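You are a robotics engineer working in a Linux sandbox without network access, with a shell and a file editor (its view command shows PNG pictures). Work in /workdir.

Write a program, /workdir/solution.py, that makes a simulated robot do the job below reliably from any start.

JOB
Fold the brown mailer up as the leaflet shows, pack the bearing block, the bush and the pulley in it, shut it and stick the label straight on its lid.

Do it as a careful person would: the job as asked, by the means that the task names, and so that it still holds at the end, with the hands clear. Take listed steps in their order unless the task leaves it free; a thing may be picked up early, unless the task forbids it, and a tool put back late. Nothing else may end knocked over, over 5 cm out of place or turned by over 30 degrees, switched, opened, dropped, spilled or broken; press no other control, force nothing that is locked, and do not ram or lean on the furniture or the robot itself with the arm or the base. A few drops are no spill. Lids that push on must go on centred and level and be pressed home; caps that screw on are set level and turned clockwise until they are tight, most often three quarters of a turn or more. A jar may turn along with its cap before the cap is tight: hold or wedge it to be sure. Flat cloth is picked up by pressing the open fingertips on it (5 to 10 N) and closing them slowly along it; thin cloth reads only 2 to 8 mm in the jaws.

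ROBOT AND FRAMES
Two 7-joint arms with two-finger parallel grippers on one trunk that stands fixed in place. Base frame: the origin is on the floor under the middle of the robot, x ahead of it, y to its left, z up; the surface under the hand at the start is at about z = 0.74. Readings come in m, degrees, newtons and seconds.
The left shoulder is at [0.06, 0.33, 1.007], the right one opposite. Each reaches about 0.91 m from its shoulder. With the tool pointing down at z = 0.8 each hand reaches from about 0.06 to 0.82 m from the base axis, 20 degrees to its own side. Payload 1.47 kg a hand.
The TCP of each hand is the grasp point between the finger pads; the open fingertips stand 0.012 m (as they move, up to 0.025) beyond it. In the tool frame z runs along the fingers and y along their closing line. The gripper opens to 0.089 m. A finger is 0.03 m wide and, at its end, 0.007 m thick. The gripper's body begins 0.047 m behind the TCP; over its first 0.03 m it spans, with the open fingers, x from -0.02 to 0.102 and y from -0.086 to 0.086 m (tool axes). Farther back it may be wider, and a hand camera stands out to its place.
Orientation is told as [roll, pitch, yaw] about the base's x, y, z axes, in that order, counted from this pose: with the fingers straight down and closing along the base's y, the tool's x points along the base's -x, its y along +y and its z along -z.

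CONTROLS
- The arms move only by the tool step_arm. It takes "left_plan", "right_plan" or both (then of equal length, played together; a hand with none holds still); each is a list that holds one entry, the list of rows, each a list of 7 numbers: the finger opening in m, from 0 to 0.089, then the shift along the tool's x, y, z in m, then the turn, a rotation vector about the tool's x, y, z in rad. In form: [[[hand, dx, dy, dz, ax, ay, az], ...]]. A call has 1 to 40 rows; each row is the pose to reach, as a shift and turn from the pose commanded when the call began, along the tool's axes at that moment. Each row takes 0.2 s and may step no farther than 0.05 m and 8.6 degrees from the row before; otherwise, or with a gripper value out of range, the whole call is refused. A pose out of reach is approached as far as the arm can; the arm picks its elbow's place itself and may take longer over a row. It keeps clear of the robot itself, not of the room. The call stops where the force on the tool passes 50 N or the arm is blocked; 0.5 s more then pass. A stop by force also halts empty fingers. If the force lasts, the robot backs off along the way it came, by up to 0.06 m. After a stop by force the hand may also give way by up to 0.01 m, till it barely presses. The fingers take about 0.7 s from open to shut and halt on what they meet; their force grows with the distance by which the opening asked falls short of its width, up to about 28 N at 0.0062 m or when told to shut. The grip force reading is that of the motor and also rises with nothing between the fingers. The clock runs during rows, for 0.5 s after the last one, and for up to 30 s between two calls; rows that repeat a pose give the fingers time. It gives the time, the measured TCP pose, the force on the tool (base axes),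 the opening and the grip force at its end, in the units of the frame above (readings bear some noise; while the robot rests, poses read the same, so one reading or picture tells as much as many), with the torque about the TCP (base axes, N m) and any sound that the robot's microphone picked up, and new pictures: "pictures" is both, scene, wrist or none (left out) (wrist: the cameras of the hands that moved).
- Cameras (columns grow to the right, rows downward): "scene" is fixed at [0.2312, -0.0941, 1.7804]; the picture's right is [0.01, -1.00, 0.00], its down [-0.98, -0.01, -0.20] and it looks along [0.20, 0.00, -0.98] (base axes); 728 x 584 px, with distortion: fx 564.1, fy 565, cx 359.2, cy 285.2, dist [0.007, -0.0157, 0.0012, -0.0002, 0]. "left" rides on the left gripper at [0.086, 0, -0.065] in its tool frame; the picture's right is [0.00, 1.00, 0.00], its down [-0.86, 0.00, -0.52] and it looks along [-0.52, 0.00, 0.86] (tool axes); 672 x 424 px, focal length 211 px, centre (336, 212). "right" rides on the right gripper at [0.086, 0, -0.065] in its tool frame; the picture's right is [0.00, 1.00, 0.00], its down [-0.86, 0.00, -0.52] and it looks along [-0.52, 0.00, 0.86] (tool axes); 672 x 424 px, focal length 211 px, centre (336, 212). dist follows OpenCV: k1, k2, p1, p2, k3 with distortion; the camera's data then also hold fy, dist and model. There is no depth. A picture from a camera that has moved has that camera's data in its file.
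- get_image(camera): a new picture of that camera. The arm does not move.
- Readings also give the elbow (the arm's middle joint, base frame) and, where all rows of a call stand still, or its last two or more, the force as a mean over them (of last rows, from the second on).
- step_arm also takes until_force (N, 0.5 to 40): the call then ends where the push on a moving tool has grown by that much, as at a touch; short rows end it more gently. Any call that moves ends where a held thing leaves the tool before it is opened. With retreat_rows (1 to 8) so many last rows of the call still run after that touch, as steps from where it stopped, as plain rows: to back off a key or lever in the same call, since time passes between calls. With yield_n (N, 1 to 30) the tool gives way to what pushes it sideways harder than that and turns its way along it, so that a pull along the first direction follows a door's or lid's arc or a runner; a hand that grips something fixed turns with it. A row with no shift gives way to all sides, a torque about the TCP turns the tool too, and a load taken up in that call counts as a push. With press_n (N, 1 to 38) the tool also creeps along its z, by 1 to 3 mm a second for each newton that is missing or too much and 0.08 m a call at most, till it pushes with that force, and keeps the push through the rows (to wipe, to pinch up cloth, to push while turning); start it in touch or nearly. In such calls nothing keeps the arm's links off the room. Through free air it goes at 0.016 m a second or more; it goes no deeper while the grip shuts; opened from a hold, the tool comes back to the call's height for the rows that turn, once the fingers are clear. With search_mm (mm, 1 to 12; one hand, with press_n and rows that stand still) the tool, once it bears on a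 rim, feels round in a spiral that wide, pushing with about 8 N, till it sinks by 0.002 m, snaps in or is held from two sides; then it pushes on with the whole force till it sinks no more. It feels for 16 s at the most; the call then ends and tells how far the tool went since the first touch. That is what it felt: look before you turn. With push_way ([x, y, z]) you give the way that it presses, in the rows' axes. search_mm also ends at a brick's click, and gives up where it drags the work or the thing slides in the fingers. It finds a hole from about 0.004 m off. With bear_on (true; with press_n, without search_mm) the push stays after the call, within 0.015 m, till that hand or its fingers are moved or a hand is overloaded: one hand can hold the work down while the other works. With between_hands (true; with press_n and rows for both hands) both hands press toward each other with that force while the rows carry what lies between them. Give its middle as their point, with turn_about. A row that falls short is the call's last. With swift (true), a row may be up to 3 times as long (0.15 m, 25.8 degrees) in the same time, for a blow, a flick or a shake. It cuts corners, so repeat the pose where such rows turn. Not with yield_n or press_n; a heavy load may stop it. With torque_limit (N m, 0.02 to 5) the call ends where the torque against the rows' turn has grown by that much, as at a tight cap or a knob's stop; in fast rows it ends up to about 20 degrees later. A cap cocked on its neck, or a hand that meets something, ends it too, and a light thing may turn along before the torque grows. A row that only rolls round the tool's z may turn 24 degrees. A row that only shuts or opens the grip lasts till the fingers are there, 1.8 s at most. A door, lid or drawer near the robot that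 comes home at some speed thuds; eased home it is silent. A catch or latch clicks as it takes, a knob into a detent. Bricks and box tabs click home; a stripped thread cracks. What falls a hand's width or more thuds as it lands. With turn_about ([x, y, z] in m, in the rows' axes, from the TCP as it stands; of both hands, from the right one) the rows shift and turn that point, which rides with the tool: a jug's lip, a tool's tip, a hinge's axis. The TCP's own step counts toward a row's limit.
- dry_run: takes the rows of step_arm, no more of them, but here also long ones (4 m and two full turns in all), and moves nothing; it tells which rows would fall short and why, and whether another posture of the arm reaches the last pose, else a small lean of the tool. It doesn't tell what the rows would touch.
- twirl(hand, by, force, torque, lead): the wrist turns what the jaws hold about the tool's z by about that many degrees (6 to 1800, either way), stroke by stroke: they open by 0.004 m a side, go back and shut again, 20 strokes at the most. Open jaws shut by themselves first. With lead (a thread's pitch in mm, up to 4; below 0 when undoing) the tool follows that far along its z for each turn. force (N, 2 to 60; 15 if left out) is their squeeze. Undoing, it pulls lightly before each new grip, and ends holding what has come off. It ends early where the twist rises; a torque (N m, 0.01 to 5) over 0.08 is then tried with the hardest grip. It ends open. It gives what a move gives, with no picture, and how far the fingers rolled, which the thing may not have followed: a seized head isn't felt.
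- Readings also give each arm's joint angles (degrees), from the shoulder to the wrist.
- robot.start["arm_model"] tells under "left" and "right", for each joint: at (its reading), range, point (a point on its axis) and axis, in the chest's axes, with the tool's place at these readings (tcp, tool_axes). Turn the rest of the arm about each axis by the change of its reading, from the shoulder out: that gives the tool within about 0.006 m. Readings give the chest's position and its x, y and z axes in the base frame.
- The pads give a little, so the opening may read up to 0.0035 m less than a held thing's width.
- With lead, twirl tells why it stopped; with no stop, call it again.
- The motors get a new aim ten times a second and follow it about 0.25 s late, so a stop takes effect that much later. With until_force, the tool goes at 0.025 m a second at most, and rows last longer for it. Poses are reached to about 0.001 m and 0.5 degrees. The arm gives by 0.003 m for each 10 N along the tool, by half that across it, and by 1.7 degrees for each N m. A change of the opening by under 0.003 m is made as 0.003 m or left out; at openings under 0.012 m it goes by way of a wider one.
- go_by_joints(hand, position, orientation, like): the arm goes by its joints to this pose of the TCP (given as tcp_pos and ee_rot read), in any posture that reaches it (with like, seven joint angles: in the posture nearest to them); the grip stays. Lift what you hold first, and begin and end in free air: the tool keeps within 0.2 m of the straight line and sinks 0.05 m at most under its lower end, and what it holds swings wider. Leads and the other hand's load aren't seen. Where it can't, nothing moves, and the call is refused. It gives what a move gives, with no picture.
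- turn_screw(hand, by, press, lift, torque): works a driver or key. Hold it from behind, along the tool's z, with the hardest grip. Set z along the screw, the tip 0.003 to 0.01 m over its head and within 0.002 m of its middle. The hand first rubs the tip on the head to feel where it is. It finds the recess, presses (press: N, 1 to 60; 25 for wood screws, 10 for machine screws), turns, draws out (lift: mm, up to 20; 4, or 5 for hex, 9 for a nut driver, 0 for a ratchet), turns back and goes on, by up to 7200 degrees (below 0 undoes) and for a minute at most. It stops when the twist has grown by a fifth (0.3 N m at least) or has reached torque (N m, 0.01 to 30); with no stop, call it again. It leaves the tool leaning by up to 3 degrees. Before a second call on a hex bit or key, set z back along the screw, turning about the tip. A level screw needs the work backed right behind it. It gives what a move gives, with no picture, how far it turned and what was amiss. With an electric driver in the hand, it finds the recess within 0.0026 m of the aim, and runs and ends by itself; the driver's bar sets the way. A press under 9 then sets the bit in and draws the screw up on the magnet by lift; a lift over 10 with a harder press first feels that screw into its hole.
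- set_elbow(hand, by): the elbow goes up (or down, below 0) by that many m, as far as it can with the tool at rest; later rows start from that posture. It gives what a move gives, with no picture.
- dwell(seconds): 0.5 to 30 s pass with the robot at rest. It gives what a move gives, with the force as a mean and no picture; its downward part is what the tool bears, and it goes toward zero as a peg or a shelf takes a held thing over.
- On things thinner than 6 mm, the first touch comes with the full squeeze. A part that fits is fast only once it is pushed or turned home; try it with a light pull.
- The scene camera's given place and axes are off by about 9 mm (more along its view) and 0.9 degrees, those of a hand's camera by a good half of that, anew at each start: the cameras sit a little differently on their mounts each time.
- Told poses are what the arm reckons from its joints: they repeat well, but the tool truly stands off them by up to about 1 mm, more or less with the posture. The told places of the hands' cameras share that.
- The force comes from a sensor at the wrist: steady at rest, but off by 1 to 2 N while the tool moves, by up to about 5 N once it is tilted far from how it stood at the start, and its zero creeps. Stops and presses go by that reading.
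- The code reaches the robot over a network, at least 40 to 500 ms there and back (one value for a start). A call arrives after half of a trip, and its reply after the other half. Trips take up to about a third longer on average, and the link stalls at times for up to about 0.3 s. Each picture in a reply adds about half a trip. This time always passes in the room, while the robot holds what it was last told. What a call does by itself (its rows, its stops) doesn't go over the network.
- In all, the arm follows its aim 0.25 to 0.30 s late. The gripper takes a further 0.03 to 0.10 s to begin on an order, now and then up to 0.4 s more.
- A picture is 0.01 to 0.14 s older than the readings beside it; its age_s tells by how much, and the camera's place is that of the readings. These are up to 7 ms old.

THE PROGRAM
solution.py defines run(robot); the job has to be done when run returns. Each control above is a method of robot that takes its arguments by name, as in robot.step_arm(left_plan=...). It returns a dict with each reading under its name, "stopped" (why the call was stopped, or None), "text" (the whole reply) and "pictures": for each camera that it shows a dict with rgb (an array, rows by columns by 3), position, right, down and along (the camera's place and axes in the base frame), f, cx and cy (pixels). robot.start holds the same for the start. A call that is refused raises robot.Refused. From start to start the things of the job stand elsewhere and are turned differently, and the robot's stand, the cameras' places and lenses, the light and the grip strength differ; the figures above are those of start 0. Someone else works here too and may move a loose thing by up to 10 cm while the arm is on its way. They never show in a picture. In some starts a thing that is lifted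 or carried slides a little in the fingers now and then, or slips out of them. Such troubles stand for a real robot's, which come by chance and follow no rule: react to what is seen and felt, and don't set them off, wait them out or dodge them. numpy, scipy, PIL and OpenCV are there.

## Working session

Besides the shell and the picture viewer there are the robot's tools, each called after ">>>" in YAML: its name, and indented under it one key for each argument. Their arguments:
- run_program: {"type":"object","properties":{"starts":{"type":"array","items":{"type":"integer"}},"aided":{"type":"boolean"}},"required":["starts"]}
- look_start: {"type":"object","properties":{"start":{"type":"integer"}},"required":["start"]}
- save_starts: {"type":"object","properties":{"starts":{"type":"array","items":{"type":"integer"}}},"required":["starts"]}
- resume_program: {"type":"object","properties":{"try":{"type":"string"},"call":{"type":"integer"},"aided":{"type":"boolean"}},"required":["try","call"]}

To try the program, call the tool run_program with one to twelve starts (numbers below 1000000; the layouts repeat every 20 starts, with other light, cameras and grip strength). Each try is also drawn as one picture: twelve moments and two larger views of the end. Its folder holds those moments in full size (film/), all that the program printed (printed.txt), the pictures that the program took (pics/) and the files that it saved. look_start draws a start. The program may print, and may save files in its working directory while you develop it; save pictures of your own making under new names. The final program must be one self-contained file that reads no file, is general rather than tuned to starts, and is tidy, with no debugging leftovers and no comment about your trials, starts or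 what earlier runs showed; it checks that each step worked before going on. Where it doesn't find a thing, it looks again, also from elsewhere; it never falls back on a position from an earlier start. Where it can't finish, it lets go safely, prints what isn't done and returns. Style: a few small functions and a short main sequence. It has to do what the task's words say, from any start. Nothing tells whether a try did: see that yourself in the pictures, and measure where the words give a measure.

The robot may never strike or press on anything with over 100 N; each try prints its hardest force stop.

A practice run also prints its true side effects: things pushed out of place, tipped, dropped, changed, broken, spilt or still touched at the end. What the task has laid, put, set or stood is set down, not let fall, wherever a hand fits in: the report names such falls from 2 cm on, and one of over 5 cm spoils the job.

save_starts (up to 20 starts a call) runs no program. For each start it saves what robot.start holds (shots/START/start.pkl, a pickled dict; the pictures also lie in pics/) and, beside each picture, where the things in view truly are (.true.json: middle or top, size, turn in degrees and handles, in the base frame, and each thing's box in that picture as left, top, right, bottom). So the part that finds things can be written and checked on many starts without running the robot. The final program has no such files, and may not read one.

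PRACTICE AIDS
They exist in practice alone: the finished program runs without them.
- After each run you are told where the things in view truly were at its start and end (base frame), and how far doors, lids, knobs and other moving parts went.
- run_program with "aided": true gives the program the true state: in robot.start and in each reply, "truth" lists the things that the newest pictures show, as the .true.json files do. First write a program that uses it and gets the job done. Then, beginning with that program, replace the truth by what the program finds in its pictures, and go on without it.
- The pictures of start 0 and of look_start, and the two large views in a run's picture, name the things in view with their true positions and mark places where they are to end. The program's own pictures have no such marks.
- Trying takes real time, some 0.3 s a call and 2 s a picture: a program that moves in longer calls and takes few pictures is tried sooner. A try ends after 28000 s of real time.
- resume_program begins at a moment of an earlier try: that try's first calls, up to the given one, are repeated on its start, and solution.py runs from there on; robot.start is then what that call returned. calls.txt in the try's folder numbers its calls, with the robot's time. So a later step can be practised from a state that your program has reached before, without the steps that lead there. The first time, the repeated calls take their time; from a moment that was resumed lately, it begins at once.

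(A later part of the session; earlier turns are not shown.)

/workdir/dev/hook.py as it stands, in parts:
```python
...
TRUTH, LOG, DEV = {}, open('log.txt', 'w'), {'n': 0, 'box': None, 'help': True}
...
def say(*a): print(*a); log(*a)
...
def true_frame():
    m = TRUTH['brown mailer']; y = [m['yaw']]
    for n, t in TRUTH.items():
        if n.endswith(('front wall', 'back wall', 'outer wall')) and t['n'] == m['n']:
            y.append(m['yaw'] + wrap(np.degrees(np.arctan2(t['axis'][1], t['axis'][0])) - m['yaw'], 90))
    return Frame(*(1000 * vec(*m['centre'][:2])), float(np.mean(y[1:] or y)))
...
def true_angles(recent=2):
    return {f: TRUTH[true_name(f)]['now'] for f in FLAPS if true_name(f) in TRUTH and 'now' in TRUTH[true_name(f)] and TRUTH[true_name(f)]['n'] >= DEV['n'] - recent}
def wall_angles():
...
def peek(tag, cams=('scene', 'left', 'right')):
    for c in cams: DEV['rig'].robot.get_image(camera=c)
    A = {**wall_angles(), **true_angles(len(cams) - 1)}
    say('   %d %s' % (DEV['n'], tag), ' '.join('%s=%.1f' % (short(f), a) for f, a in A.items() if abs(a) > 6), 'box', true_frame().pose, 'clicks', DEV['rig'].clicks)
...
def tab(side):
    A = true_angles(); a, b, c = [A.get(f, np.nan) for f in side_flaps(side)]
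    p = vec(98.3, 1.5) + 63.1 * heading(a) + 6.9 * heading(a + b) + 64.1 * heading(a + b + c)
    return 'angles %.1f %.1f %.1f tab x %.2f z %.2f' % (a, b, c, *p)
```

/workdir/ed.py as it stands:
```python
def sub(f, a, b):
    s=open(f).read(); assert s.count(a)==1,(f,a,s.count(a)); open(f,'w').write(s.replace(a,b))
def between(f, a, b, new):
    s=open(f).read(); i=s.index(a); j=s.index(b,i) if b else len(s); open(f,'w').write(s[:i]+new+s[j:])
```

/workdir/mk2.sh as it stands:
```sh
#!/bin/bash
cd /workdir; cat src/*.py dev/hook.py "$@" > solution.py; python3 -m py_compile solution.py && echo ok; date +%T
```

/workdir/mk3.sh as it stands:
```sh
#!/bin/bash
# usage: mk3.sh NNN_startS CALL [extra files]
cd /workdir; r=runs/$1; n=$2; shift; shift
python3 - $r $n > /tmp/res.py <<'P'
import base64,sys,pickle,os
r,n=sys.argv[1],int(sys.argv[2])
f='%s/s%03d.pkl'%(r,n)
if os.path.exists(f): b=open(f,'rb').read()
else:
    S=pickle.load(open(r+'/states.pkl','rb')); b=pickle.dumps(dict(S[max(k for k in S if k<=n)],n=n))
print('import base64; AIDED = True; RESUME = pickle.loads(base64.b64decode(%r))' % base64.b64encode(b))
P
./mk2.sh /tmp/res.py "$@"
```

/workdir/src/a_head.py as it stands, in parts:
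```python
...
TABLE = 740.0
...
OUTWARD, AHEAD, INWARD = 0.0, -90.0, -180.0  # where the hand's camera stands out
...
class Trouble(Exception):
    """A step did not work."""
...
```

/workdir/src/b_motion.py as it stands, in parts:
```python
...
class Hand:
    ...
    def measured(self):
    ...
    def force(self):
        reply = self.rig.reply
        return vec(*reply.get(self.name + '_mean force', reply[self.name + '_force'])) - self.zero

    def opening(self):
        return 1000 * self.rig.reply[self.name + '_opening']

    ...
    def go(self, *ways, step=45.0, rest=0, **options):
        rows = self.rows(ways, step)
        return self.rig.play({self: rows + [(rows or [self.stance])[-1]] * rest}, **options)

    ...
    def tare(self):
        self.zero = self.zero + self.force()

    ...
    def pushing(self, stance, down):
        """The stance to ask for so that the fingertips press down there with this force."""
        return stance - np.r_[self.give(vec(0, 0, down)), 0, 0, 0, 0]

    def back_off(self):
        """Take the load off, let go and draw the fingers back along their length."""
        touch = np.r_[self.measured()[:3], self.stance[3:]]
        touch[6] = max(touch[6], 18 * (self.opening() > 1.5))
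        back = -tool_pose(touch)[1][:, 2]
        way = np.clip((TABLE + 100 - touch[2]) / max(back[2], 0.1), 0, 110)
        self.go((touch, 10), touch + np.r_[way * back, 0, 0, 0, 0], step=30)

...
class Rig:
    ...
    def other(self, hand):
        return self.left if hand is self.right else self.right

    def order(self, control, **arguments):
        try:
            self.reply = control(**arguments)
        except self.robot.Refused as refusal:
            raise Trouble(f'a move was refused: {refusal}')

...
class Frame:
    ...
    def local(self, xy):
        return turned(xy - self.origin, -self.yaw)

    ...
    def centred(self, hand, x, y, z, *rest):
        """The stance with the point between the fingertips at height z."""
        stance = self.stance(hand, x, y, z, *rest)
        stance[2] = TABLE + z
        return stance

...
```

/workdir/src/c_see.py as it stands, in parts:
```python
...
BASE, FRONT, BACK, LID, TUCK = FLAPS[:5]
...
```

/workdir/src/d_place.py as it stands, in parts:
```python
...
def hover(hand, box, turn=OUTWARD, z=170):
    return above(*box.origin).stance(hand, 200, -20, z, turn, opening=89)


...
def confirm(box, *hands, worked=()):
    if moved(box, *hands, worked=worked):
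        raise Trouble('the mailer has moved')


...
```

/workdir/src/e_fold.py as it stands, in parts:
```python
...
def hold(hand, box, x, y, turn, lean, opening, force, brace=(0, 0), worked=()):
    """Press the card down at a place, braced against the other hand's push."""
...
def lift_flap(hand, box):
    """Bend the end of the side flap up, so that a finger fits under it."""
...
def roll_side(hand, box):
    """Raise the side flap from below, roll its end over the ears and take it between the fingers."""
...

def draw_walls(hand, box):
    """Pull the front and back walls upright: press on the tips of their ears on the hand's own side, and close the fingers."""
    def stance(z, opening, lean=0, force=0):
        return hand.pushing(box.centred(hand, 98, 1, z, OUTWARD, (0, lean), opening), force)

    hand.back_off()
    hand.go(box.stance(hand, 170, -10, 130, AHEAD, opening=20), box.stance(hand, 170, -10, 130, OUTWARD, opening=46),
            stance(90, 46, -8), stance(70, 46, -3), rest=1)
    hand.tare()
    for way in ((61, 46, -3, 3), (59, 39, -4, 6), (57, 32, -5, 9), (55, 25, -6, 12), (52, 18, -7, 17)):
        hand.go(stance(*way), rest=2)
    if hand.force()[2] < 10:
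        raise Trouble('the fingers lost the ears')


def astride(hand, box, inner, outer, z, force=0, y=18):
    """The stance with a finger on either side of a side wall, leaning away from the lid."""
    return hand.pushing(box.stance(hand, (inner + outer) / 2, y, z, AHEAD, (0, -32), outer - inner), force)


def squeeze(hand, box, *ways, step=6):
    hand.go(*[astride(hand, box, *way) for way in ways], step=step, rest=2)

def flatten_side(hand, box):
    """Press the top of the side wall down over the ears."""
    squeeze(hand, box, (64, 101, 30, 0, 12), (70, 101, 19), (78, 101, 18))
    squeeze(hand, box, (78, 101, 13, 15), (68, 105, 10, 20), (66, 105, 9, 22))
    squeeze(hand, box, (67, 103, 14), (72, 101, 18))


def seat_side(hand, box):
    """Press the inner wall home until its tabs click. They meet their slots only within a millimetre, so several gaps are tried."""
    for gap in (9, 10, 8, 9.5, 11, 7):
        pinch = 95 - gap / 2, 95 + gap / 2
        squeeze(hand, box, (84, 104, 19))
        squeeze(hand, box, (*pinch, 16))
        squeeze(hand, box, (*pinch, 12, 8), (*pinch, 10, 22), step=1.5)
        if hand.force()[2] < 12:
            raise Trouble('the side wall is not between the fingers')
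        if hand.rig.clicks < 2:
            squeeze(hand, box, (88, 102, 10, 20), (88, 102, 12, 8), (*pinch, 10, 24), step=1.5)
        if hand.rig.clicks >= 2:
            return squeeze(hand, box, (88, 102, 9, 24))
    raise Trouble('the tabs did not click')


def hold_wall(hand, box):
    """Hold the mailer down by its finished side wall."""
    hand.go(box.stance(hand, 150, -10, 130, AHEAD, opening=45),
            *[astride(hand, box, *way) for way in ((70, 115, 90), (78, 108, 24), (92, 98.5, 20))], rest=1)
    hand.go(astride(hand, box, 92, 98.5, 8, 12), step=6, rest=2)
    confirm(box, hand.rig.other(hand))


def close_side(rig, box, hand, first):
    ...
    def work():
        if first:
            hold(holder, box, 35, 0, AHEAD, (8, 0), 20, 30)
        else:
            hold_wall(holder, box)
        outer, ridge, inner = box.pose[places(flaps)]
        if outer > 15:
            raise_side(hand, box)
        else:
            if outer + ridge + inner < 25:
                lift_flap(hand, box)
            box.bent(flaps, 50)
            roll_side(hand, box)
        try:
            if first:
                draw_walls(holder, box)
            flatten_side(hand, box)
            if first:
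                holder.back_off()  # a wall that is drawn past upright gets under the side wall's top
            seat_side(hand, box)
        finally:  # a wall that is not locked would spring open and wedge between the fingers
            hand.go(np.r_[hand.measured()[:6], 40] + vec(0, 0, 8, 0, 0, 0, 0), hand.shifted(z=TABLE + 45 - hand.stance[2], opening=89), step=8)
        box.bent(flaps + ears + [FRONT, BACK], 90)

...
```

>>> resume_program:
  try: "111_start27"
  call: 163
  aided: true

```text
start 27: the program ran to its end; ended at 374 s after 37 calls; force stops 0; side effects: ship box right side is still touched; ship box right roll is still touched; ship box right inner is still touched; picture: runs/112_start27/film.png
truly, at the start (base frame, m): brown mailer middle [0.413, 0.144, 0.741], turned -58.0 degrees; bearing block middle [0.47, 0.55, 0.748], turned -89.0 degrees; brown mailer inside top [0.416, 0.146, 0.743], turned -58.0 degrees; bush middle [0.34, 0.58, 0.748], turned -97.0 degrees; pulley middle [0.451, 0.467, 0.748], turned 1.0 degrees; label middle [0.407, -0.296, 0.815], turned -68.0 degrees; brown mailer right outer wall middle [0.482, 0.033, 0.741], turned to -0.0 degrees (shut 90.0, open 0.0); brown mailer right wall top middle [0.5, 0.004, 0.741], turned to 0.0 degrees (shut 90.0, open 0.0); brown mailer right front ear middle [0.404, -0.002, 0.741], turned to -0.0 degrees (shut 90.0, open 0.0); brown mailer right inner wall middle [0.518, -0.025, 0.741], turned to 0.0 degrees (shut 90.0, open 0.0); brown mailer right back ear middle [0.547, 0.087, 0.741], turned to 0.0 degrees (shut 90.0, open 0.0); brown mailer front wall middle [0.34, 0.098, 0.741], turned to 0.0 degrees (shut 90.0, open 0.0); brown mailer back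 wall middle [0.485, 0.189, 0.741], turned to -0.0 degrees (shut 90.0, open 0.0); brown mailer right lid wing middle [0.615, 0.14, 0.741], turned to 0.0 degrees (shut 90.0, open 0.0); brown mailer left inner wall middle [0.307, 0.313, 0.741], turned to 0.0 degrees (shut 90.0, open 0.0); brown mailer lid middle [0.557, 0.233, 0.741], turned to -0.0 degrees (shut 90.0, open 0.0)
truly, at the end (base frame, m): brown mailer middle [0.457, 0.122, 0.742], turned 91.0 degrees; bearing block middle [0.47, 0.55, 0.748], turned -89.0 degrees; brown mailer inside top [0.453, 0.122, 0.743], turned 91.0 degrees; bush middle [0.34, 0.58, 0.748], turned -97.0 degrees; pulley middle [0.451, 0.467, 0.748], turned 1.0 degrees; label middle [0.407, -0.296, 0.815], turned -68.0 degrees; brown mailer right inner wall middle [0.455, 0.214, 0.774], turned to 96.2 degrees (shut 90.0, open 0.0); brown mailer right outer wall middle [0.455, 0.221, 0.773], turned to 89.8 degrees (shut 90.0, open 0.0); brown mailer right front ear middle [0.486, 0.218, 0.772], turned to 89.5 degrees (shut 90.0, open 0.0); brown mailer right wall top middle [0.455, 0.217, 0.805], turned to 84.1 degrees (shut 90.0, open 0.0); brown mailer left lid wing middle [0.4, 0.011, 0.858], turned to -0.7 degrees (shut 90.0, open 0.0); brown mailer left front ear middle [0.49, 0.025, 0.773], turned to 82.9 degrees (shut 90.0, open 0.0); brown mailer right lid wing middle [0.397, 0.231, 0.857], turned to 1.2 degrees (shut 90.0, open 0.0); brown mailer left back ear middle [0.428, 0.024, 0.773], turned to 82.8 degrees (shut 90.0, open 0.0); brown mailer front wall middle [0.512, 0.123, 0.773], turned to 89.0 degrees (shut 90.0, open 0.0); brown mailer back wall middle [0.402, 0.121, 0.773], turned to 88.1 degrees (shut 90.0,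 open 0.0)
truly, parts that move: brown mailer right outer wall turns from 90 (shut) to 0 (open) degrees: -0 at the start, -0 to 90.4 on the way, 89.8 at the end; brown mailer right wall top turns from 90 (shut) to 0 (open) degrees: 0 at the start, 0 to 85.9 on the way, 84.1 at the end; brown mailer right front ear turns from 90 (shut) to 0 (open) degrees: -0 at the start, -0 to 90.1 on the way, 89.5 at the end; brown mailer right inner wall turns from 90 (shut) to 0 (open) degrees: 0 at the start, 0 to 136.4 on the way, 96.2 at the end; brown mailer right back ear turns from 90 (shut) to 0 (open) degrees: 0 at the start, 0 to 90.1 on the way, 89.5 at the end; brown mailer front wall turns from 90 (shut) to 0 (open) degrees: 0 at the start, 0 to 90.1 on the way, 89 at the end; brown mailer back wall turns from 90 (shut) to 0 (open) degrees: -0 at the start, -0 to 88.1 on the way, 88.1 at the end; brown mailer right lid wing turns from 90 (shut) to 0 (open) degrees: 0 at the start, 0 to 1.3 on the way, 1.2 at the end
166 (84, 104, 19) x 94.0 z 27.0 op 22.7 grip 0.3 F [-0.1 -0.4  0.5] angles 89.3 48.8 114.3 tab x 74.55 z 8.10 fw 89.7 bw 85.7 [5.5 4.8] 0
169 (90.5, 99.5, 16) x 95.3 z 25.7 op 11.2 grip 3.3 F [-1.6  0.8  6.2] angles 90.4 56.0 121.1 tab x 89.32 z 4.38 fw 89.5 bw 87.0 [1.5 4.9] 0
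172 (90.5, 99.5, 12, 8) x 95.4 z 20.4 op 9.7 grip 2.6 F [-0.9  0.8 13.4] angles 90.1 67.0 112.9 tab x 91.83 z 3.18 fw 89.3 bw 86.9 [0.5 3.9] 0
175 (90.5, 99.5, 10, 14) x 95.5 z 18.5 op 10.1 grip 3.7 F [ 1.2 -0.1 17.4] angles 89.7 80.2 100.1 tab x 91.84 z 1.71 fw 88.9 bw 89.0 [0.5 3.9] 2
178 (90.5, 99.5, 10, 22) x 95.4 z 17.2 op 10.4 grip 4.1 F [ 1.4 -0.7 23.8] angles 89.7 81.8 98.6 tab x 91.92 z 1.52 fw 88.9 bw 89.0 [0.5 3.9] 2
181 (88, 102, 10, 20) x 94.9 z 16.9 op 13.7 grip 0.1 F [ 0.5 -1.4 21.3] angles 89.6 85.8 94.6 tab x 91.86 z 1.05 fw 88.9 bw 89.0 [0.5 3.9] 2
184 (88, 102, 12, 8) x 95.1 z 19.3 op 13.7 grip 0.1 F [ 1.6 -0.7  7.3] angles 89.6 85.7 94.6 tab x 91.75 z 1.06 fw 89.0 bw 89.0 [0.5 3.9] 2
187 (90.5, 99.5, 10, 24) x 95.3 z 16.7 op 10.4 grip 2.5 F [ 1.4 -0.4 24.6] angles 89.6 85.9 94.5 tab x 91.86 z 1.04 fw 89.0 bw 90.1 [0.5 3.9] 2
190 (84, 104, 19) x 94.0 z 27.0 op 20.5 grip 0.1 F [ 0.  -0.3  0.2] angles 89.6 85.2 94.1 tab x 90.64 z 1.14 fw 89.0 bw 89.0 [0.5 5.9] 2
193 (90.5, 99.5, 16) x 94.7 z 25.7 op 9.7 grip 2.5 F [ 0.7 -0.8  2.9] angles 89.6 85.1 95.3 tab x 91.87 z 1.14 fw 89.0 bw 89.2 [-0.5  7.9] 2
197 (90.5, 99.5, 10, 22) x 95.5 z 16.3 op 9.7 grip 2.5 F [-0.5  0.3 23.8] angles 89.8 84.0 96.4 tab x 91.88 z 1.25 fw 89.0 bw 89.2 [0.6 8.9] 2
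   200 end fw=89.0 bw=88.1 feR=82.9 feL=89.5 beR=82.8 owL=89.8 rL=84.1 iwL=96.3 box [457.  122.   91.1] clicks 2
steps  end@200
label [-416.9   58.3] yaw 21 [0.815, 0.816]
```

```bash
cd /workdir && cat > dev/x12.py <<'E'
def experiment(rig, box, parts, label, edge):
    global RESUME
    RESUME = None
    hand, holder = rig.left, rig.right
    def show(tag):
        for c in ('right', 'left'): rig.robot.get_image(camera=c)
        A = {**wall_angles(), **true_angles()}
        say(DEV['n'], tag, 'x %.1f z %.1f op %.1f grip %.1f F %s' % (box.local(hand.measured()[:2])[0], hand.measured()[2] - TABLE, hand.opening(), rig.reply['left_gripper_force'], hand.force()), tab(-1), 'fw %.1f bw %.1f' % (A.get(FRONT, 0), A.get(BACK, 0)), box.local(true_frame().origin), rig.clicks)
    def work(*ways, step=6, shown=True):
        hand.go(*[astride(hand, box, *way, *(0, 26)[len(way) - 3:]) for way in ways], step=step, rest=2)
        if shown: show(ways[-1])
    hold(holder, box, 35, 0, AHEAD, (8, 0), 20, 30)
    peek('start', ('scene', 'left'))
    for wait in (0.5, 25):
        draw_walls(hand, box)
        rig.order(rig.robot.dwell, seconds=wait)
        peek('drawn', ('scene', 'left'))
        hand.back_off()
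        hand.go(hover(hand, box), rest=2)
        peek('released', ('scene', 'left'))
    lift_flap(hand, box)
    roll_side(hand, box)
    show('rolled')
    work((64, 101, 30, 0, 16), (70, 101, 19), (78, 101, 18))
    work((78, 101, 13, 15), (68, 105, 10, 20), (66, 105, 9, 22))
    work((67, 103, 14), (72, 101, 18))
    pinch = 90.5, 99.5
    work((84, 104, 19), shown=False)
    work((*pinch, 16))
    work((*pinch, 12, 8), (*pinch, 10, 22), step=1.5)
    work((88, 102, 10, 20), step=1.5)
E
./mk3.sh 099_start27 124 dev/x12.py
```

```text
ok
16:00:59
```

>>> resume_program:
  try: "099_start27"
  call: 124
  aided: true

```text
start 27: the program ran to its end; ended at 402 s after 69 calls; force stops 0; side effects: ship box is still touched; ship box right roll is still touched; picture: runs/113_start27/film.png
truly, at the start (base frame, m): brown mailer middle [0.413, 0.144, 0.741], turned -58.0 degrees; bearing block middle [0.47, 0.55, 0.748], turned -89.0 degrees; brown mailer inside top [0.416, 0.146, 0.743], turned -58.0 degrees; bush middle [0.34, 0.58, 0.748], turned -97.0 degrees; pulley middle [0.451, 0.467, 0.748], turned 1.0 degrees; label middle [0.407, -0.296, 0.815], turned -68.0 degrees; brown mailer right outer wall middle [0.482, 0.033, 0.741], turned to -0.0 degrees (shut 90.0, open 0.0); brown mailer right wall top middle [0.5, 0.004, 0.741], turned to 0.0 degrees (shut 90.0, open 0.0); brown mailer right front ear middle [0.404, -0.002, 0.741], turned to -0.0 degrees (shut 90.0, open 0.0); brown mailer right inner wall middle [0.518, -0.025, 0.741], turned to 0.0 degrees (shut 90.0, open 0.0); brown mailer right back ear middle [0.547, 0.087, 0.741], turned to 0.0 degrees (shut 90.0, open 0.0); brown mailer front wall middle [0.34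, 0.098, 0.741], turned to 0.0 degrees (shut 90.0, open 0.0); brown mailer back wall middle [0.485, 0.189, 0.741], turned to -0.0 degrees (shut 90.0, open 0.0); brown mailer right lid wing middle [0.615, 0.14, 0.741], turned to 0.0 degrees (shut 90.0, open 0.0); brown mailer left inner wall middle [0.307, 0.313, 0.741], turned to 0.0 degrees (shut 90.0, open 0.0); brown mailer lid middle [0.557, 0.233, 0.741], turned to -0.0 degrees (shut 90.0, open 0.0)
truly, at the end (base frame, m): brown mailer middle [0.465, 0.121, 0.741], turned 91.0 degrees; bearing block middle [0.47, 0.55, 0.748], turned -89.0 degrees; brown mailer inside top [0.461, 0.121, 0.743], turned 91.0 degrees; bush middle [0.34, 0.58, 0.748], turned -97.0 degrees; pulley middle [0.451, 0.467, 0.748], turned 1.0 degrees; label middle [0.407, -0.296, 0.815], turned -68.0 degrees; brown mailer right inner wall middle [0.463, 0.213, 0.774], turned to 94.2 degrees (shut 90.0, open 0.0); brown mailer right outer wall middle [0.463, 0.22, 0.773], turned to 89.6 degrees (shut 90.0, open 0.0); brown mailer right back ear middle [0.432, 0.216, 0.772], turned to 89.5 degrees (shut 90.0, open 0.0); brown mailer right wall top middle [0.463, 0.217, 0.805], turned to 86.2 degrees (shut 90.0, open 0.0); brown mailer right front ear middle [0.495, 0.217, 0.772], turned to 89.5 degrees (shut 90.0, open 0.0); brown mailer left back ear middle [0.435, 0.024, 0.772], turned to 84.4 degrees (shut 90.0, open 0.0); brown mailer left front ear middle [0.497, 0.025, 0.772], turned to 84.9 degrees (shut 90.0, open 0.0); brown mailer back wall middle [0.409, 0.121, 0.773], turned to 87.8 degrees (shut 90.0, open 0.0); brown mailer front wall middle [0.52, 0.122, 0.773], turned to 87.8 degrees (shut 90.0, open 0.0); brown mailer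 left outer wall middle [0.466, -0.009, 0.742], turned to 0.1 degrees (shut 90.0, open 0.0)
truly, parts that move: brown mailer right outer wall turns from 90 (shut) to 0 (open) degrees: -0 at the start, -0 to 90.4 on the way, 89.6 at the end; brown mailer right wall top turns from 90 (shut) to 0 (open) degrees: 0 at the start, 0 to 90 on the way, 86.2 at the end; brown mailer right front ear turns from 90 (shut) to 0 (open) degrees: -0 at the start, -0 to 89.9 on the way, 89.5 at the end; brown mailer right inner wall turns from 90 (shut) to 0 (open) degrees: 0 at the start, 0 to 130.3 on the way, 94.2 at the end; brown mailer right back ear turns from 90 (shut) to 0 (open) degrees: 0 at the start, 0 to 90 on the way, 89.5 at the end; brown mailer front wall turns from 90 (shut) to 0 (open) degrees: 0 at the start, 0 to 91 on the way, 87.8 at the end; brown mailer back wall turns from 90 (shut) to 0 (open) degrees: -0 at the start, -0 to 91.8 on the way, 87.8 at the end; brown mailer right lid wing turns from 90 (shut) to 0 (open) degrees: 0 at the start, 0 to 1.3 on the way, -0 at the end
   131 start fw=77.6 bw=77.2 feR=85.6 feL=84.8 beR=84.5 beL=85.7 box [465.  121.   90.6] clicks 0
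   141 drawn fw=91.0 bw=90.8 feR=85.0 feL=84.2 beR=84.5 beL=85.2 box [465.  121.   90.6] clicks 0
   145 released fw=83.9 bw=85.9 feR=84.9 beR=84.5 beL=84.7 box [465.  121.   90.6] clicks 0
   155 drawn fw=89.7 bw=91.8 feR=84.9 feL=83.8 beR=84.4 beL=84.2 box [465.  121.   90.6] clicks 0
   159 released fw=83.9 bw=85.9 feR=84.9 beR=84.4 beL=83.9 box [465.  121.   90.6] clicks 0
173 rolled x 81.5 z 37.8 op 42.5 grip 0.7 F [-0.2 -0.7  1.7] angles 87.9 13.0 120.5 tab x 51.23 z 28.94 fw 82.9 bw 84.8 [-0.6  0.9] 0
177 (78, 101, 18) x 88.3 z 26.8 op 23.8 grip 1.3 F [-0.1 -3.2  3.4] angles 90.4 32.0 130.0 tab x 74.78 z 9.32 fw 83.4 bw 84.8 [-0.6  0.9] 0
180 (66, 105, 9, 22) x 87.0 z 16.7 op 40.0 grip 0.1 F [-0.2 -0.5 25.9] angles 89.1 90.0 72.1 tab x 71.73 z 4.02 fw 83.7 bw 84.8 [-0.6  0.9] 0
183 (72, 101, 18) x 86.5 z 25.9 op 29.2 grip 0.3 F [-0.1 -1.1  0.5] angles 88.4 65.3 93.5 tab x 69.04 z 8.54 fw 83.8 bw 84.8 [-0.6  0.9] 0
187 (90.5, 99.5, 16) x 94.6 z 24.2 op 10.1 grip 1.1 F [ 0.4 -1.6  0.9] angles 90.0 68.4 111.2 tab x 91.44 z 3.04 fw 83.8 bw 84.8 [-0.6  0.9] 0
190 (90.5, 99.5, 10, 22) x 95.0 z 16.6 op 9.7 grip 0.0 F [-0.1 -2.6 22.8] angles 89.6 85.9 94.5 tab x 91.86 z 1.04 fw 87.7 bw 87.7 [-0.6  0.9] 2
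193 (88, 102, 10, 20) x 95.3 z 17.0 op 14.0 grip 0.1 F [-1.4 -1.2 22. ] angles 89.6 86.2 94.2 tab x 91.86 z 1.00 fw 87.8 bw 87.8 [-0.6  0.9] 2
steps  end@193
label [-416.4   62.2] yaw 21 [0.815, 0.816]
```

```bash
cd /workdir && python3 - <<'E'
from ed import *
f='src/e_fold.py'
between(f,'def draw_walls(','def astride(','''def draw_walls(hand, box):
    """Pull the front and back walls upright, so that their ears fit under a side wall's top.

    The fingers press on the tips of the ears on the hand's own side, and close as these go down.
    """
    def stance(z, opening, lean, force=0):
        return hand.pushing(box.centred(hand, 98, 1, z, OUTWARD, (0, lean), opening), force)

    hand.go(stance(130, 46, -10), stance(90, 46, -8), rest=2)
    confirm(box, hand.rig.other(hand))
    hand.go(stance(90, 46, -8), stance(70, 46, -3), rest=2)
    hand.tare()
    for way in ((61, 46, -3, 3), (59, 39, -4, 6), (57, 32, -5, 9), (55, 25, -6, 12), (52, 18, -7, 17)):
        hand.go(stance(*way), rest=2)
    if hand.force()[2] < 8:
        raise Trouble('the fingers lost the ears')
    hand.back_off()
    hand.go(box.stance(hand, 110, -20, 120, AHEAD, opening=20))


''')
sub(f,'force=0, y=18):','force=0, y=26):')
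sub(f,'(64, 101, 30, 0, 12)','(64, 101, 30, 0, 16)')
between(f,'''        if first:
            hold(holder, box, 35, 0''','        else:\n            hold_wall','''        if first:
            draw_walls(holder, box)
            hold(holder, box, 35, -6, AHEAD, (8, 0), 20, 30)
''')
between(f,'''            if first:
                draw_walls(holder, box)
            flatten_side''','            seat_side(hand, box)','''            flatten_side(hand, box)
''')
E
sed -n '/^def close_side/,/^def fold(/p' src/e_fold.py; grep -n "label\|take_\|lay_" runs/095_start29/log.txt | cut -c1-220 | tail -30; cat runs/095_start29/printed.txt | tail -8
```

```text
def close_side(rig, box, hand, first):
    holder = rig.other(hand)
    flaps, ears = side_flaps(hand.side), [('front ear', hand.side), ('back ear', hand.side)]

    def work():
        if first:
            draw_walls(holder, box)
            hold(holder, box, 35, -6, AHEAD, (8, 0), 20, 30)
        else:
            hold_wall(holder, box)
        outer, ridge, inner = box.pose[places(flaps)]
        if outer > 15:
            raise_side(hand, box)
        else:
            if outer + ridge + inner < 25:
                lift_flap(hand, box)
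            box.bent(flaps, 50)
            roll_side(hand, box)
        try:
            flatten_side(hand, box)
            seat_side(hand, box)
        finally:  # a wall that is not locked would spring open and wedge between the fingers
            hand.go(np.r_[hand.measured()[:6], 40] + vec(0, 0, 8, 0, 0, 0, 0), hand.shifted(z=TABLE + 45 - hand.stance[2], opening=89), step=8)
        box.bent(flaps + ears + [FRONT, BACK], 90)

    rig.clicks = 0
    insist(rig, box, 'lock a side wall', work, flaps[:1] + [FRONT, BACK] * first, lambda: rig.clicks >= 2 and box[flaps[0]] > 80)
    box.locked(flaps + ears + [FRONT, BACK] * (not first))


def fold(rig, box):
384:381 t=775 take_label<stick_label r tip [396.9 166.1] 189.5 err [ 0.4 -0.3 -0.5] F [0.3 0.3] 0.1 op 88.4 q3 -11 q7 60 
386:383 t=778 take_label<stick_label r tip [579.6 248.6] 199.4 err [-0.1 -0.2 -0.6] F [-0.  -0.3] 0.1 op 88.4 q3 -12 q7 108 
387:384 t=784 take_label<stick_label l tip [-367.3  172. ] 73.6 err [-0.3  1.6 -1.4] F [-0.3  0.2] -0.4 op 30.4 q3 -23 q7 -46 
388:385 t=786 take_label<stick_label l tip [-368.6  172.7] 81.5 err [-1.6  2.2 -0.5] F [-2.   1.9] 1.9 op 0.3 q3 -23 q7 -46 
389:386 t=791 take_label<stick_label l tip [-368.1  172.5] 81.7 err [-1.1  2.1 -0.3] F [-1.7  2. ] 2.0 op 0.9 q3 -23 q7 -46 
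390:387 t=794 take_label<stick_label l tip [-363.9  178.5] 168.6 err [-0.3  1.4 -1.4] F [-0.3  0.4] -0.3 op 0.3 q3 -24 q7 -34 
391:388 t=797 lay_label<stick_label r tip [325.2  78.1] 175.2 err [-0.  0.  0.] F [-0.2 -0.3] -1.6 op 88.4 q3 -3 q7 74 stopped in row 11 (left hand): the force on the tool passed its limit at 64 N (the readings are from 
397:label [-350.4  117. ] yaw -20 [0.885, 0.947]
survey err [0.4 0.3] -0.3 [0.89, 0.89, 0.85, 0.87, 0.9, 0.9] [ 1.7  0.6 -3.1 -0.2 -0.7  0.7] [-3.6 -0.9  2.6  0.3  0.6 -0.2]
356 t=712 LOOK inspect<bend [0.65, 0.82] BAD at [476.  173.   88.9] tilt 0 err [-0.1 -1.   0.1] t=61/60 wR=94/91 wL=76/91
Gave up: a pose is out of reach. Not done: stick the label on.
steps intplac@47 frowall@94 bacwall@129 earin@141 earin@156 sidwall@171 sidwall@222 beabloc@255 thebush@276 thepull@297 thetuck@326 thewing@336 thewing@346 thelid@366 end@392
label [-350.4  117. ] yaw -20 [0.885, 0.947]
```

```bash
cd /workdir && cat t6.py && python3 t6.py; grep -n "take_label\|lay_label\|press_label\|LABEL" runs/095_start22/log.txt | cut -c1-170 | head -30;  tail -2 runs/095_start22/printed.txt; tail -2 runs/095_start28/printed.txt
```

```text
import json,glob,numpy as np
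exec(open('/tmp/all.py').read())
for st in range(20):
    T={}
    for f in glob.glob(f'shots/{st}/pics/*.true.json'):
        t=json.load(open(f))
        for x in (t if isinstance(t,list) else t.get('things',t)): T[x['name']]=x
    m=T['brown mailer']; l=T.get('label'); 
    print(st, (1000*np.array(m['centre'][:2])).round(), m['yaw'], 'label', l and (1000*np.array(l['centre'][:2])).round(), l and l['yaw'], [ (1000*np.array(T[n]['centre'][:2])).astype(int).tolist() for n in PARTS if n in T])
0 [572. -72.] 42.0 label [ 547. -437.] -103.0 [[329, 185], [418, 240], [518, 296]]
1 [484. -53.] 29.0 label [ 542. -422.] -76.0 [[358, 299], [582, 371], [556, 282]]
2 [572.   9.] 157.0 label [ 603. -288.] -111.0 [[687, 416], [480, 245], [708, 242]]
3 [386. -68.] -94.0 label [ 448. -363.] -109.0 [[295, 192], [443, 233], [587, 106]]
4 [404. 135.] -104.0 label [ 559. -231.] -73.0 [[618, 259], [514, 471], [353, 366]]
5 [485. -12.] -73.0 label [ 573. -361.] -52.0 [[387, 309], [554, 287], [643, 234]]
6 [453.  35.] -140.0 label [ 443. -448.] -106.0 [[381, 260], [471, 285], [623, 231]]
7 [413. 143.] -58.0 label [ 407. -296.] -68.0 [[470, 550], [340, 579], [451, 467]]
8 [ 448. -140.] -103.0 label [ 522. -477.] -80.0 [[615, 338], [685, 202], [569, 95]]
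9 [481. -18.] 7.0 label [ 310. -226.] -118.0 [[335, 265], [349, 419], [576, 288]]
10 [510. -21.] -50.0 label [ 432. -435.] -96.0 [[502, 297], [575, 398], [629, 259]]
11 [422.   1.] -145.0 label [ 469. -401.] -66.0 [[544, 201], [281, 262], [616, 336]]
12 [482. -31.] -120.0 label [ 448. -394.] -55.0 [[622, 339], [578, 216], [433, 304]]
13 [539.   3.] 87.0 label [ 331. -193.] -116.0 [[393, 309], [334, 391], [440, 409]]
14 [552.  94.] -175.0 label [ 389. -309.] -108.0 [[454, 525], [461, 366], [339, 305]]
15 [573. 140.] -176.0 label [ 417. -259.] -124.0 [[442, 297], [389, 485], [536, 415]]
16 [513.  27.] 136.0 label [ 416. -360.] -90.0 [[321, 324], [435, 433], [582, 345]]
17 [473.  22.] -86.0 label [ 515. -321.] -123.0 [[496, 302], [608, 188], [346, 290]]
18 [490. -35.] -7.0 label [ 507. -349.] -120.0 [[387, 312], [370, 204], [563, 298]]
19 [647. -42.] 120.0 label [ 595. -381.] -84.0 [[566, 269], [539, 378], [692, 225]]
6:6 LABEL edge 324 true [ 603. -288.  815.] [0.16, 0.78, 0.0, 0.46, 0.32, 0.57] err [ 0.  -0.4  0. ]
391:392 t=874 take_label<stick_label r tip [ 387.3 -104.4] 189.8 err [ 0.   0.4 -0.2] F [ 0.1 -0. ] -0.1 op 88.9 q3 -25 q7 21 
392:393 LABEL edge 324 true [ 603. -288.  815.] [0.54] err [-0.4 -0.   0.2]
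393:394 t=878 take_label<stick_label r tip [401.9 -77.6] 74.7 err [-0.4  0.4 -0.3] F [-0.2  0. ] 0.1 op 30.1 q3 -26 q7 -52 
394:395 t=881 take_label<stick_label r tip [401.7 -77.9] 82.0 err [-0.5  0.   0. ] F [ 0.  -0.3] -0.1 op 6.6 q3 -26 q7 -51 
395:396 t=882 take_label<stick_label r tip [401.6 -77.8] 82.5 err [-0.7  0.2  0.5] F [ 0.1 -0.2] 2.3 op 0.3 q3 -26 q7 -51 
396:397 t=885 take_label<stick_label r tip [398.3 -71.1] 169.9 err [-0.8  0.1 -0.1] F [0.1 0.2] 0.2 op 0.3 q3 -28 q7 -40 
397:398 t=888 lay_label<stick_label l tip [149.8 -19.7] 170.1 err [-0.2  0.3  0.1] F [-0.4 -0.1] 0.0 op 88.9 q3 -11 q7 17 
398:399 t=893 lay_label<stick_label r tip [-25.1  28.1] 171.6 err [-0.6  0.6  0.4] F [0.1 0.2] 0.2 op 0.3 q3 2 q7 -31 
399:400 t=895 lay_label<stick_label r tip [-24.4  27.6] 120.8 err [ 0.1  0.1 -0.4] F [ 0. -0.] -0.0 op 0.3 q3 0 q7 -40 
400:402 t=898 lay_label<stick_label r tip [ 1.3 27.9] 86.2 err [ 0.2  0.4 -0.3] F [0.1 0.3] 0.4 op 0.3 q3 -0 q7 -47 
401:403 t=900 lay_label<stick_label l tip [51.8  0.3] 79.0 err [0.3 0.3 0.2] F [-0.  -0.5] 0.7 op 0.0 q3 -6 q7 13 
402:404 t=902 lay_label<stick_label l tip [51.3 -0.4] 65.4 err [0. 0. 0.] F [ 0.3 -0.5] 1.5 op 0.0 q3 -6 q7 12 
403:405 t=903 lay_label<stick_label l tip [51.5 -0.4] 65.3 err [0.2 0.  1.9] F [-1.2 -0.5] 3.7 op 0.0 q3 -6 q7 12 
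404:406 t=905 lay_label<stick_label r tip [ 4.  28.1] 75.4 err [0.2 0.6 0.5] F [0.9 1.7] 0.1 op 0.3 q3 -0 q7 -48 
405:407 t=906 lay_label<stick_label r tip [ 3.2 27.2] 76.6 err [-0.5 -0.3  0.5] F [-0.2 -0. ] 0.1 op 10.1 q3 -0 q7 -48 
406:408 t=909 lay_label<stick_label r tip [43.5 27.5] 84.4 err [-0.2  0.   0.3] F [0.2 0.1] 0.1 op 10.1 q3 -2 q7 -49 
407:409 t=913 lay_label<stick_label r tip [200.4  -6.1] 169.9 err [-0.5 -0.2 -0.1] F [-0.3  0.2] -0.2 op 88.9 q3 -5 q7 118 
408:410 t=915 back_off<lay_label l tip [58.3 -0.1] 99.0 err [ 0.5  0.7 -1. ] F [-0.  -0.4] 0.6 op 0.0 q3 -6 q7 14 
410:412 t=918 press_label<stick_label l tip [ 52.6 -15.7] 77.4 err [ 1.1  0.3 -0.1] F [0.3 0.2] -0.1 op 0.0 q3 -5 q7 27 
411:413 t=920 press_label<stick_label l tip [ 52.5 -15.8] 64.2 err [0. 0. 0.] F [0.4 0.1] 0.9 op 0.0 q3 -5 q7 27 
412:414 t=921 press_label<stick_label l tip [ 51.2 -15.9] 77.5 err [-0.3  0.1 -0. ] F [ 0.2 -0.2] 0.4 op 0.0 q3 -5 q7 27 
413:415 t=922 press_label<stick_label l tip [51.5 16.7] 77.2 err [-0.   0.7 -0.3] F [ 0.2 -0. ] 0.0 op 0.0 q3 -4 q7 30 
414:416 t=924 press_label<stick_label l tip [51.6 16.3] 65.5 err [0. 0. 0.] F [0.4 0.1] 0.7 op 0.0 q3 -4 q7 30 
415:417 t=925 press_label<stick_label l tip [51.7 16.7] 77.0 err [ 0.2  0.7 -0.5] F [ 0.2 -0. ] 0.3 op 0.0 q3 -4 q7 30 
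416:418 t=926 press_label<stick_label l tip [ 33.8 -15.9] 77.0 err [-0.7  0.1 -0.5] F [0.3 0.4] 0.1 op 0.0 q3 -4 q7 29 
417:419 t=928 press_label<stick_label l tip [ 33.7 -15.7] 64.2 err [0. 0. 0.] F [ 0.3 -0. ] 0.7 op 0.0 q3 -4 q7 29 
418:420 t=929 press_label<stick_label l tip [ 34.9 -15.9] 77.2 err [ 0.4  0.1 -0.3] F [-0.  -0.2] 0.4 op 0.0 q3 -4 q7 29 
419:421 t=930 press_label<stick_label l tip [35.1 16.2] 77.5 err [ 0.6  0.2 -0. ] F [0.1 0.1] 0.3 op 0.0 q3 -3 q7 32 
420:422 t=932 press_label<stick_label l tip [35.1 15.7] 65.4 err [0. 0. 0.] F [0.4 0.3] 1.0 op 0.0 q3 -3 q7 31 
steps intplac@28 frowall@65 bacwall@97 earin@109 earin@124 sidwall@139 sidwall@243 beabloc@277 thebush@297 thepull@318 thetuck@347 thewing@357 thewing@367 thelid@377 end@445
label [19.  -1.3] yaw -1 [0.802, 0.806]
steps intplac@28 frowall@75 bacwall@108 earin@119 earin@134 sidwall@149 sidwall@206 beabloc@239 thebush@259 thepull@279 thetuck@308 thewing@318 thewing@328 thelid@339 end@407
label [20.  -0.2] yaw -2 [0.802, 0.806]
```

View /workdir/runs/095_start29/film.png

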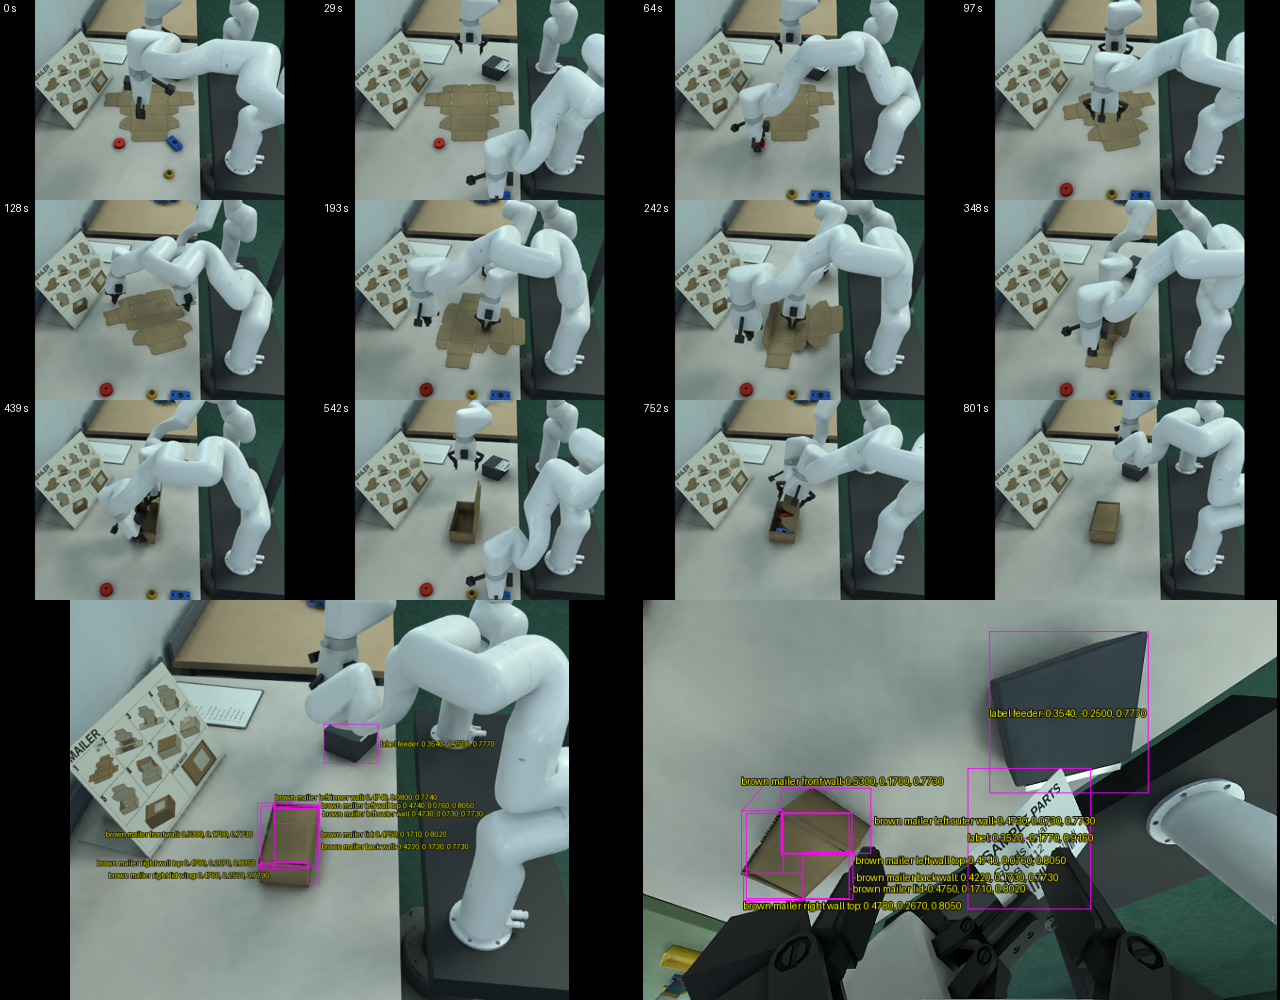

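```bash
cd /workdir && ls runs/095_start22/pics | tail -12; ls runs/095_start28/pics | tail -8; cat mont.py
```

```text
440_left.json
440_left.png
441_right.json
441_right.png
444_right.json
444_right.png
452_left.json
452_left.png
496_left.json
496_left.png
497_right.json
497_right.png
403_right.json
403_right.png
411_left.json
411_left.png
456_left.json
456_left.png
457_right.json
457_right.png
import sys,glob
from PIL import Image
# usage: mont.py cols scale files...
cols=int(sys.argv[1]); sc=float(sys.argv[2]); ims=[]
for f in sys.argv[3:]:
    box=None
    if ':' in f: f,b=f.split(':'); box=tuple(map(int,b.split(',')))
    for ff in sorted(glob.glob(f)):
        im=Image.open(ff).convert('RGB')
        if box: im=im.crop(box)
        ims.append(im.resize((int(im.width*sc),int(im.height*sc)),Image.LANCZOS))
w=max(i.width for i in ims); h=max(i.height for i in ims)
W=Image.new('RGB',(w*cols,h*((len(ims)+cols-1)//cols)))
for i,im in enumerate(ims): W.paste(im,((i%cols)*w,(i//cols)*h))
W.save('/workdir/pics/a.png'); print(W.size,len(ims))
```

```bash
cd /workdir && python3 mont.py 2 1 runs/095_start22/pics/444_right.png runs/095_start22/pics/452_left.png runs/095_start22/pics/496_left.png runs/095_start28/pics/411_left.png
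```

```text
(1344, 848) 4
```

View /workdir/pics/a.png

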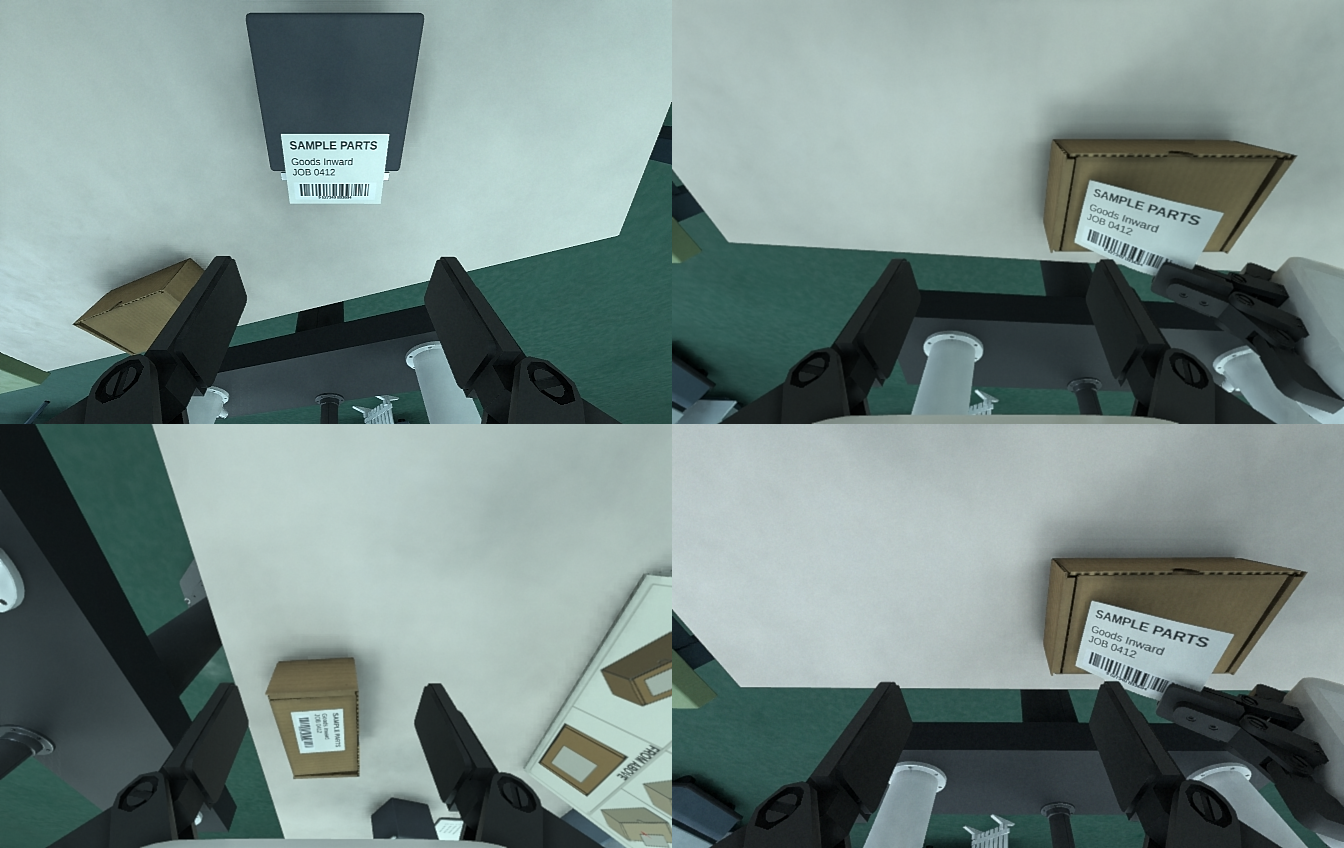

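```bash
cd /workdir && cat rect.py | head -40; ls pics | head -50; python3 - <<'E'
import json,glob
for st in range(0,20):
    for f in glob.glob(f'shots/{st}/pics/*.true.json'):
        t=json.load(open(f))
        for x in (t if isinstance(t,list) else t.get('things',t)):
            if not x['name'].startswith(('brown','bush','pulley','bearing')) and x['name']!='label' or 'place' in json.dumps(x): print(st,f[-20:],x)
E
```

```text
import cv2, numpy as np
C={1:[(424.5,15),(659.5,102.5),(555,310.5),(353,199)],5:[(539,29),(762,160),(589,388),(391,238)],
 2:[(439,90),(611,175),(527,332),(378,226)],3:[(483,121),(639,223),(531,385),(409,259)],11:[(473,123),(647,247),(533,398),(402,260)],15:[(513,-10),(698,94),(575,278),(420,150)]}
out=[]
for s,c in C.items():
    im=cv2.imread(f'shots/{s}/pics/000_scene.png')
    H=cv2.getPerspectiveTransform(np.float32(c),np.float32([(0,0),(640,0),(640,560),(0,560)]))
    out.append(cv2.warpPerspective(im,H,(640,560),flags=cv2.INTER_CUBIC))
cv2.imwrite('pics/leafs.png',np.vstack([np.hstack(out[:3]),np.hstack(out[3:])]))
a.png
all0.png
all1.png
b.png
leaf1.png
leaf5.png
leafs.png
0 /000_scene.true.json {'name': 'label feeder', 'centre': [0.596, -0.449, 0.777], 'size': [0.12, 0.118, 0.075], 'yaw': -103.0, 'tilt': 0, 'foot_top_z': [0.74, 0.815], 'box': [513, 168, 599, 236]}
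0 /000_right.true.json {'name': 'label feeder', 'centre': [0.596, -0.449, 0.777], 'size': [0.12, 0.118, 0.075], 'yaw': -103.0, 'tilt': 0, 'foot_top_z': [0.74, 0.815], 'box': [115, 144, 246, 242]}
0 s/000_left.true.json {'name': 'label feeder', 'centre': [0.596, -0.449, 0.777], 'size': [0.12, 0.118, 0.075], 'yaw': -103.0, 'tilt': 0, 'foot_top_z': [0.74, 0.815], 'box': [0, 183, 63, 253]}
4 /000_scene.true.json {'name': 'label feeder', 'centre': [0.607, -0.217, 0.777], 'size': [0.12, 0.118, 0.075], 'yaw': -73.0, 'tilt': 0, 'foot_top_z': [0.74, 0.815], 'box': [278, 120, 292, 133]}
4 /000_right.true.json {'name': 'label feeder', 'centre': [0.607, -0.217, 0.777], 'size': [0.12, 0.118, 0.075], 'yaw': -73.0, 'tilt': 0, 'foot_top_z': [0.74, 0.815], 'box': [145, 201, 271, 293]}
4 s/000_left.true.json {'name': 'label feeder', 'centre': [0.607, -0.217, 0.777], 'size': [0.12, 0.118, 0.075], 'yaw': -73.0, 'tilt': 0, 'foot_top_z': [0.74, 0.815], 'box': [0, 192, 73, 263]}
5 /000_scene.true.json {'name': 'label feeder', 'centre': [0.612, -0.33, 0.777], 'size': [0.12, 0.118, 0.075], 'yaw': -52.0, 'tilt': 0, 'foot_top_z': [0.74, 0.815], 'box': [356, 360, 511, 522]}
5 /000_right.true.json {'name': 'label feeder', 'centre': [0.612, -0.33, 0.777], 'size': [0.12, 0.118, 0.075], 'yaw': -52.0, 'tilt': 0, 'foot_top_z': [0.74, 0.815], 'box': [160, 89, 307, 222]}
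5 s/000_left.true.json {'name': 'label feeder', 'centre': [0.612, -0.33, 0.777], 'size': [0.12, 0.118, 0.075], 'yaw': -52.0, 'tilt': 0, 'foot_top_z': [0.74, 0.815], 'box': [0, 195, 76, 280]}
8 /000_scene.true.json {'name': 'label feeder', 'centre': [0.571, -0.468, 0.777], 'size': [0.12, 0.118, 0.075], 'yaw': -80.0, 'tilt': 0, 'foot_top_z': [0.74, 0.815], 'box': [349, 143, 401, 199]}
8 /000_right.true.json {'name': 'label feeder', 'centre': [0.571, -0.468, 0.777], 'size': [0.12, 0.118, 0.075], 'yaw': -80.0, 'tilt': 0, 'foot_top_z': [0.74, 0.815], 'box': [165, 153, 288, 248]}
8 s/000_left.true.json {'name': 'label feeder', 'centre': [0.571, -0.468, 0.777], 'size': [0.12, 0.118, 0.075], 'yaw': -80.0, 'tilt': 0, 'foot_top_z': [0.74, 0.815], 'box': [0, 181, 79, 251]}
9 /000_scene.true.json {'name': 'label feeder', 'centre': [0.354, -0.25, 0.777], 'size': [0.12, 0.118, 0.075], 'yaw': -118.0, 'tilt': 0, 'foot_top_z': [0.74, 0.815], 'box': [383, 156, 464, 223]}
9 /000_right.true.json {'name': 'label feeder', 'centre': [0.354, -0.25, 0.777], 'size': [0.12, 0.118, 0.075], 'yaw': -118.0, 'tilt': 0, 'foot_top_z': [0.74, 0.815], 'box': [96, 0, 253, 103]}
9 s/000_left.true.json {'name': 'label feeder', 'centre': [0.354, -0.25, 0.777], 'size': [0.12, 0.118, 0.075], 'yaw': -118.0, 'tilt': 0, 'foot_top_z': [0.74, 0.815], 'box': [0, 96, 75, 192]}
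```

```bash
cd /workdir && python3 mont.py 5 0.9 $(for s in 0 1 2 3 4 5 6 7 8 9 10 11 12 13 14 15 16 17 18 19; do echo shots/$s/pics/000_scene.png:200,0,520,230; done)
```

```text
(1440, 828) 20
```

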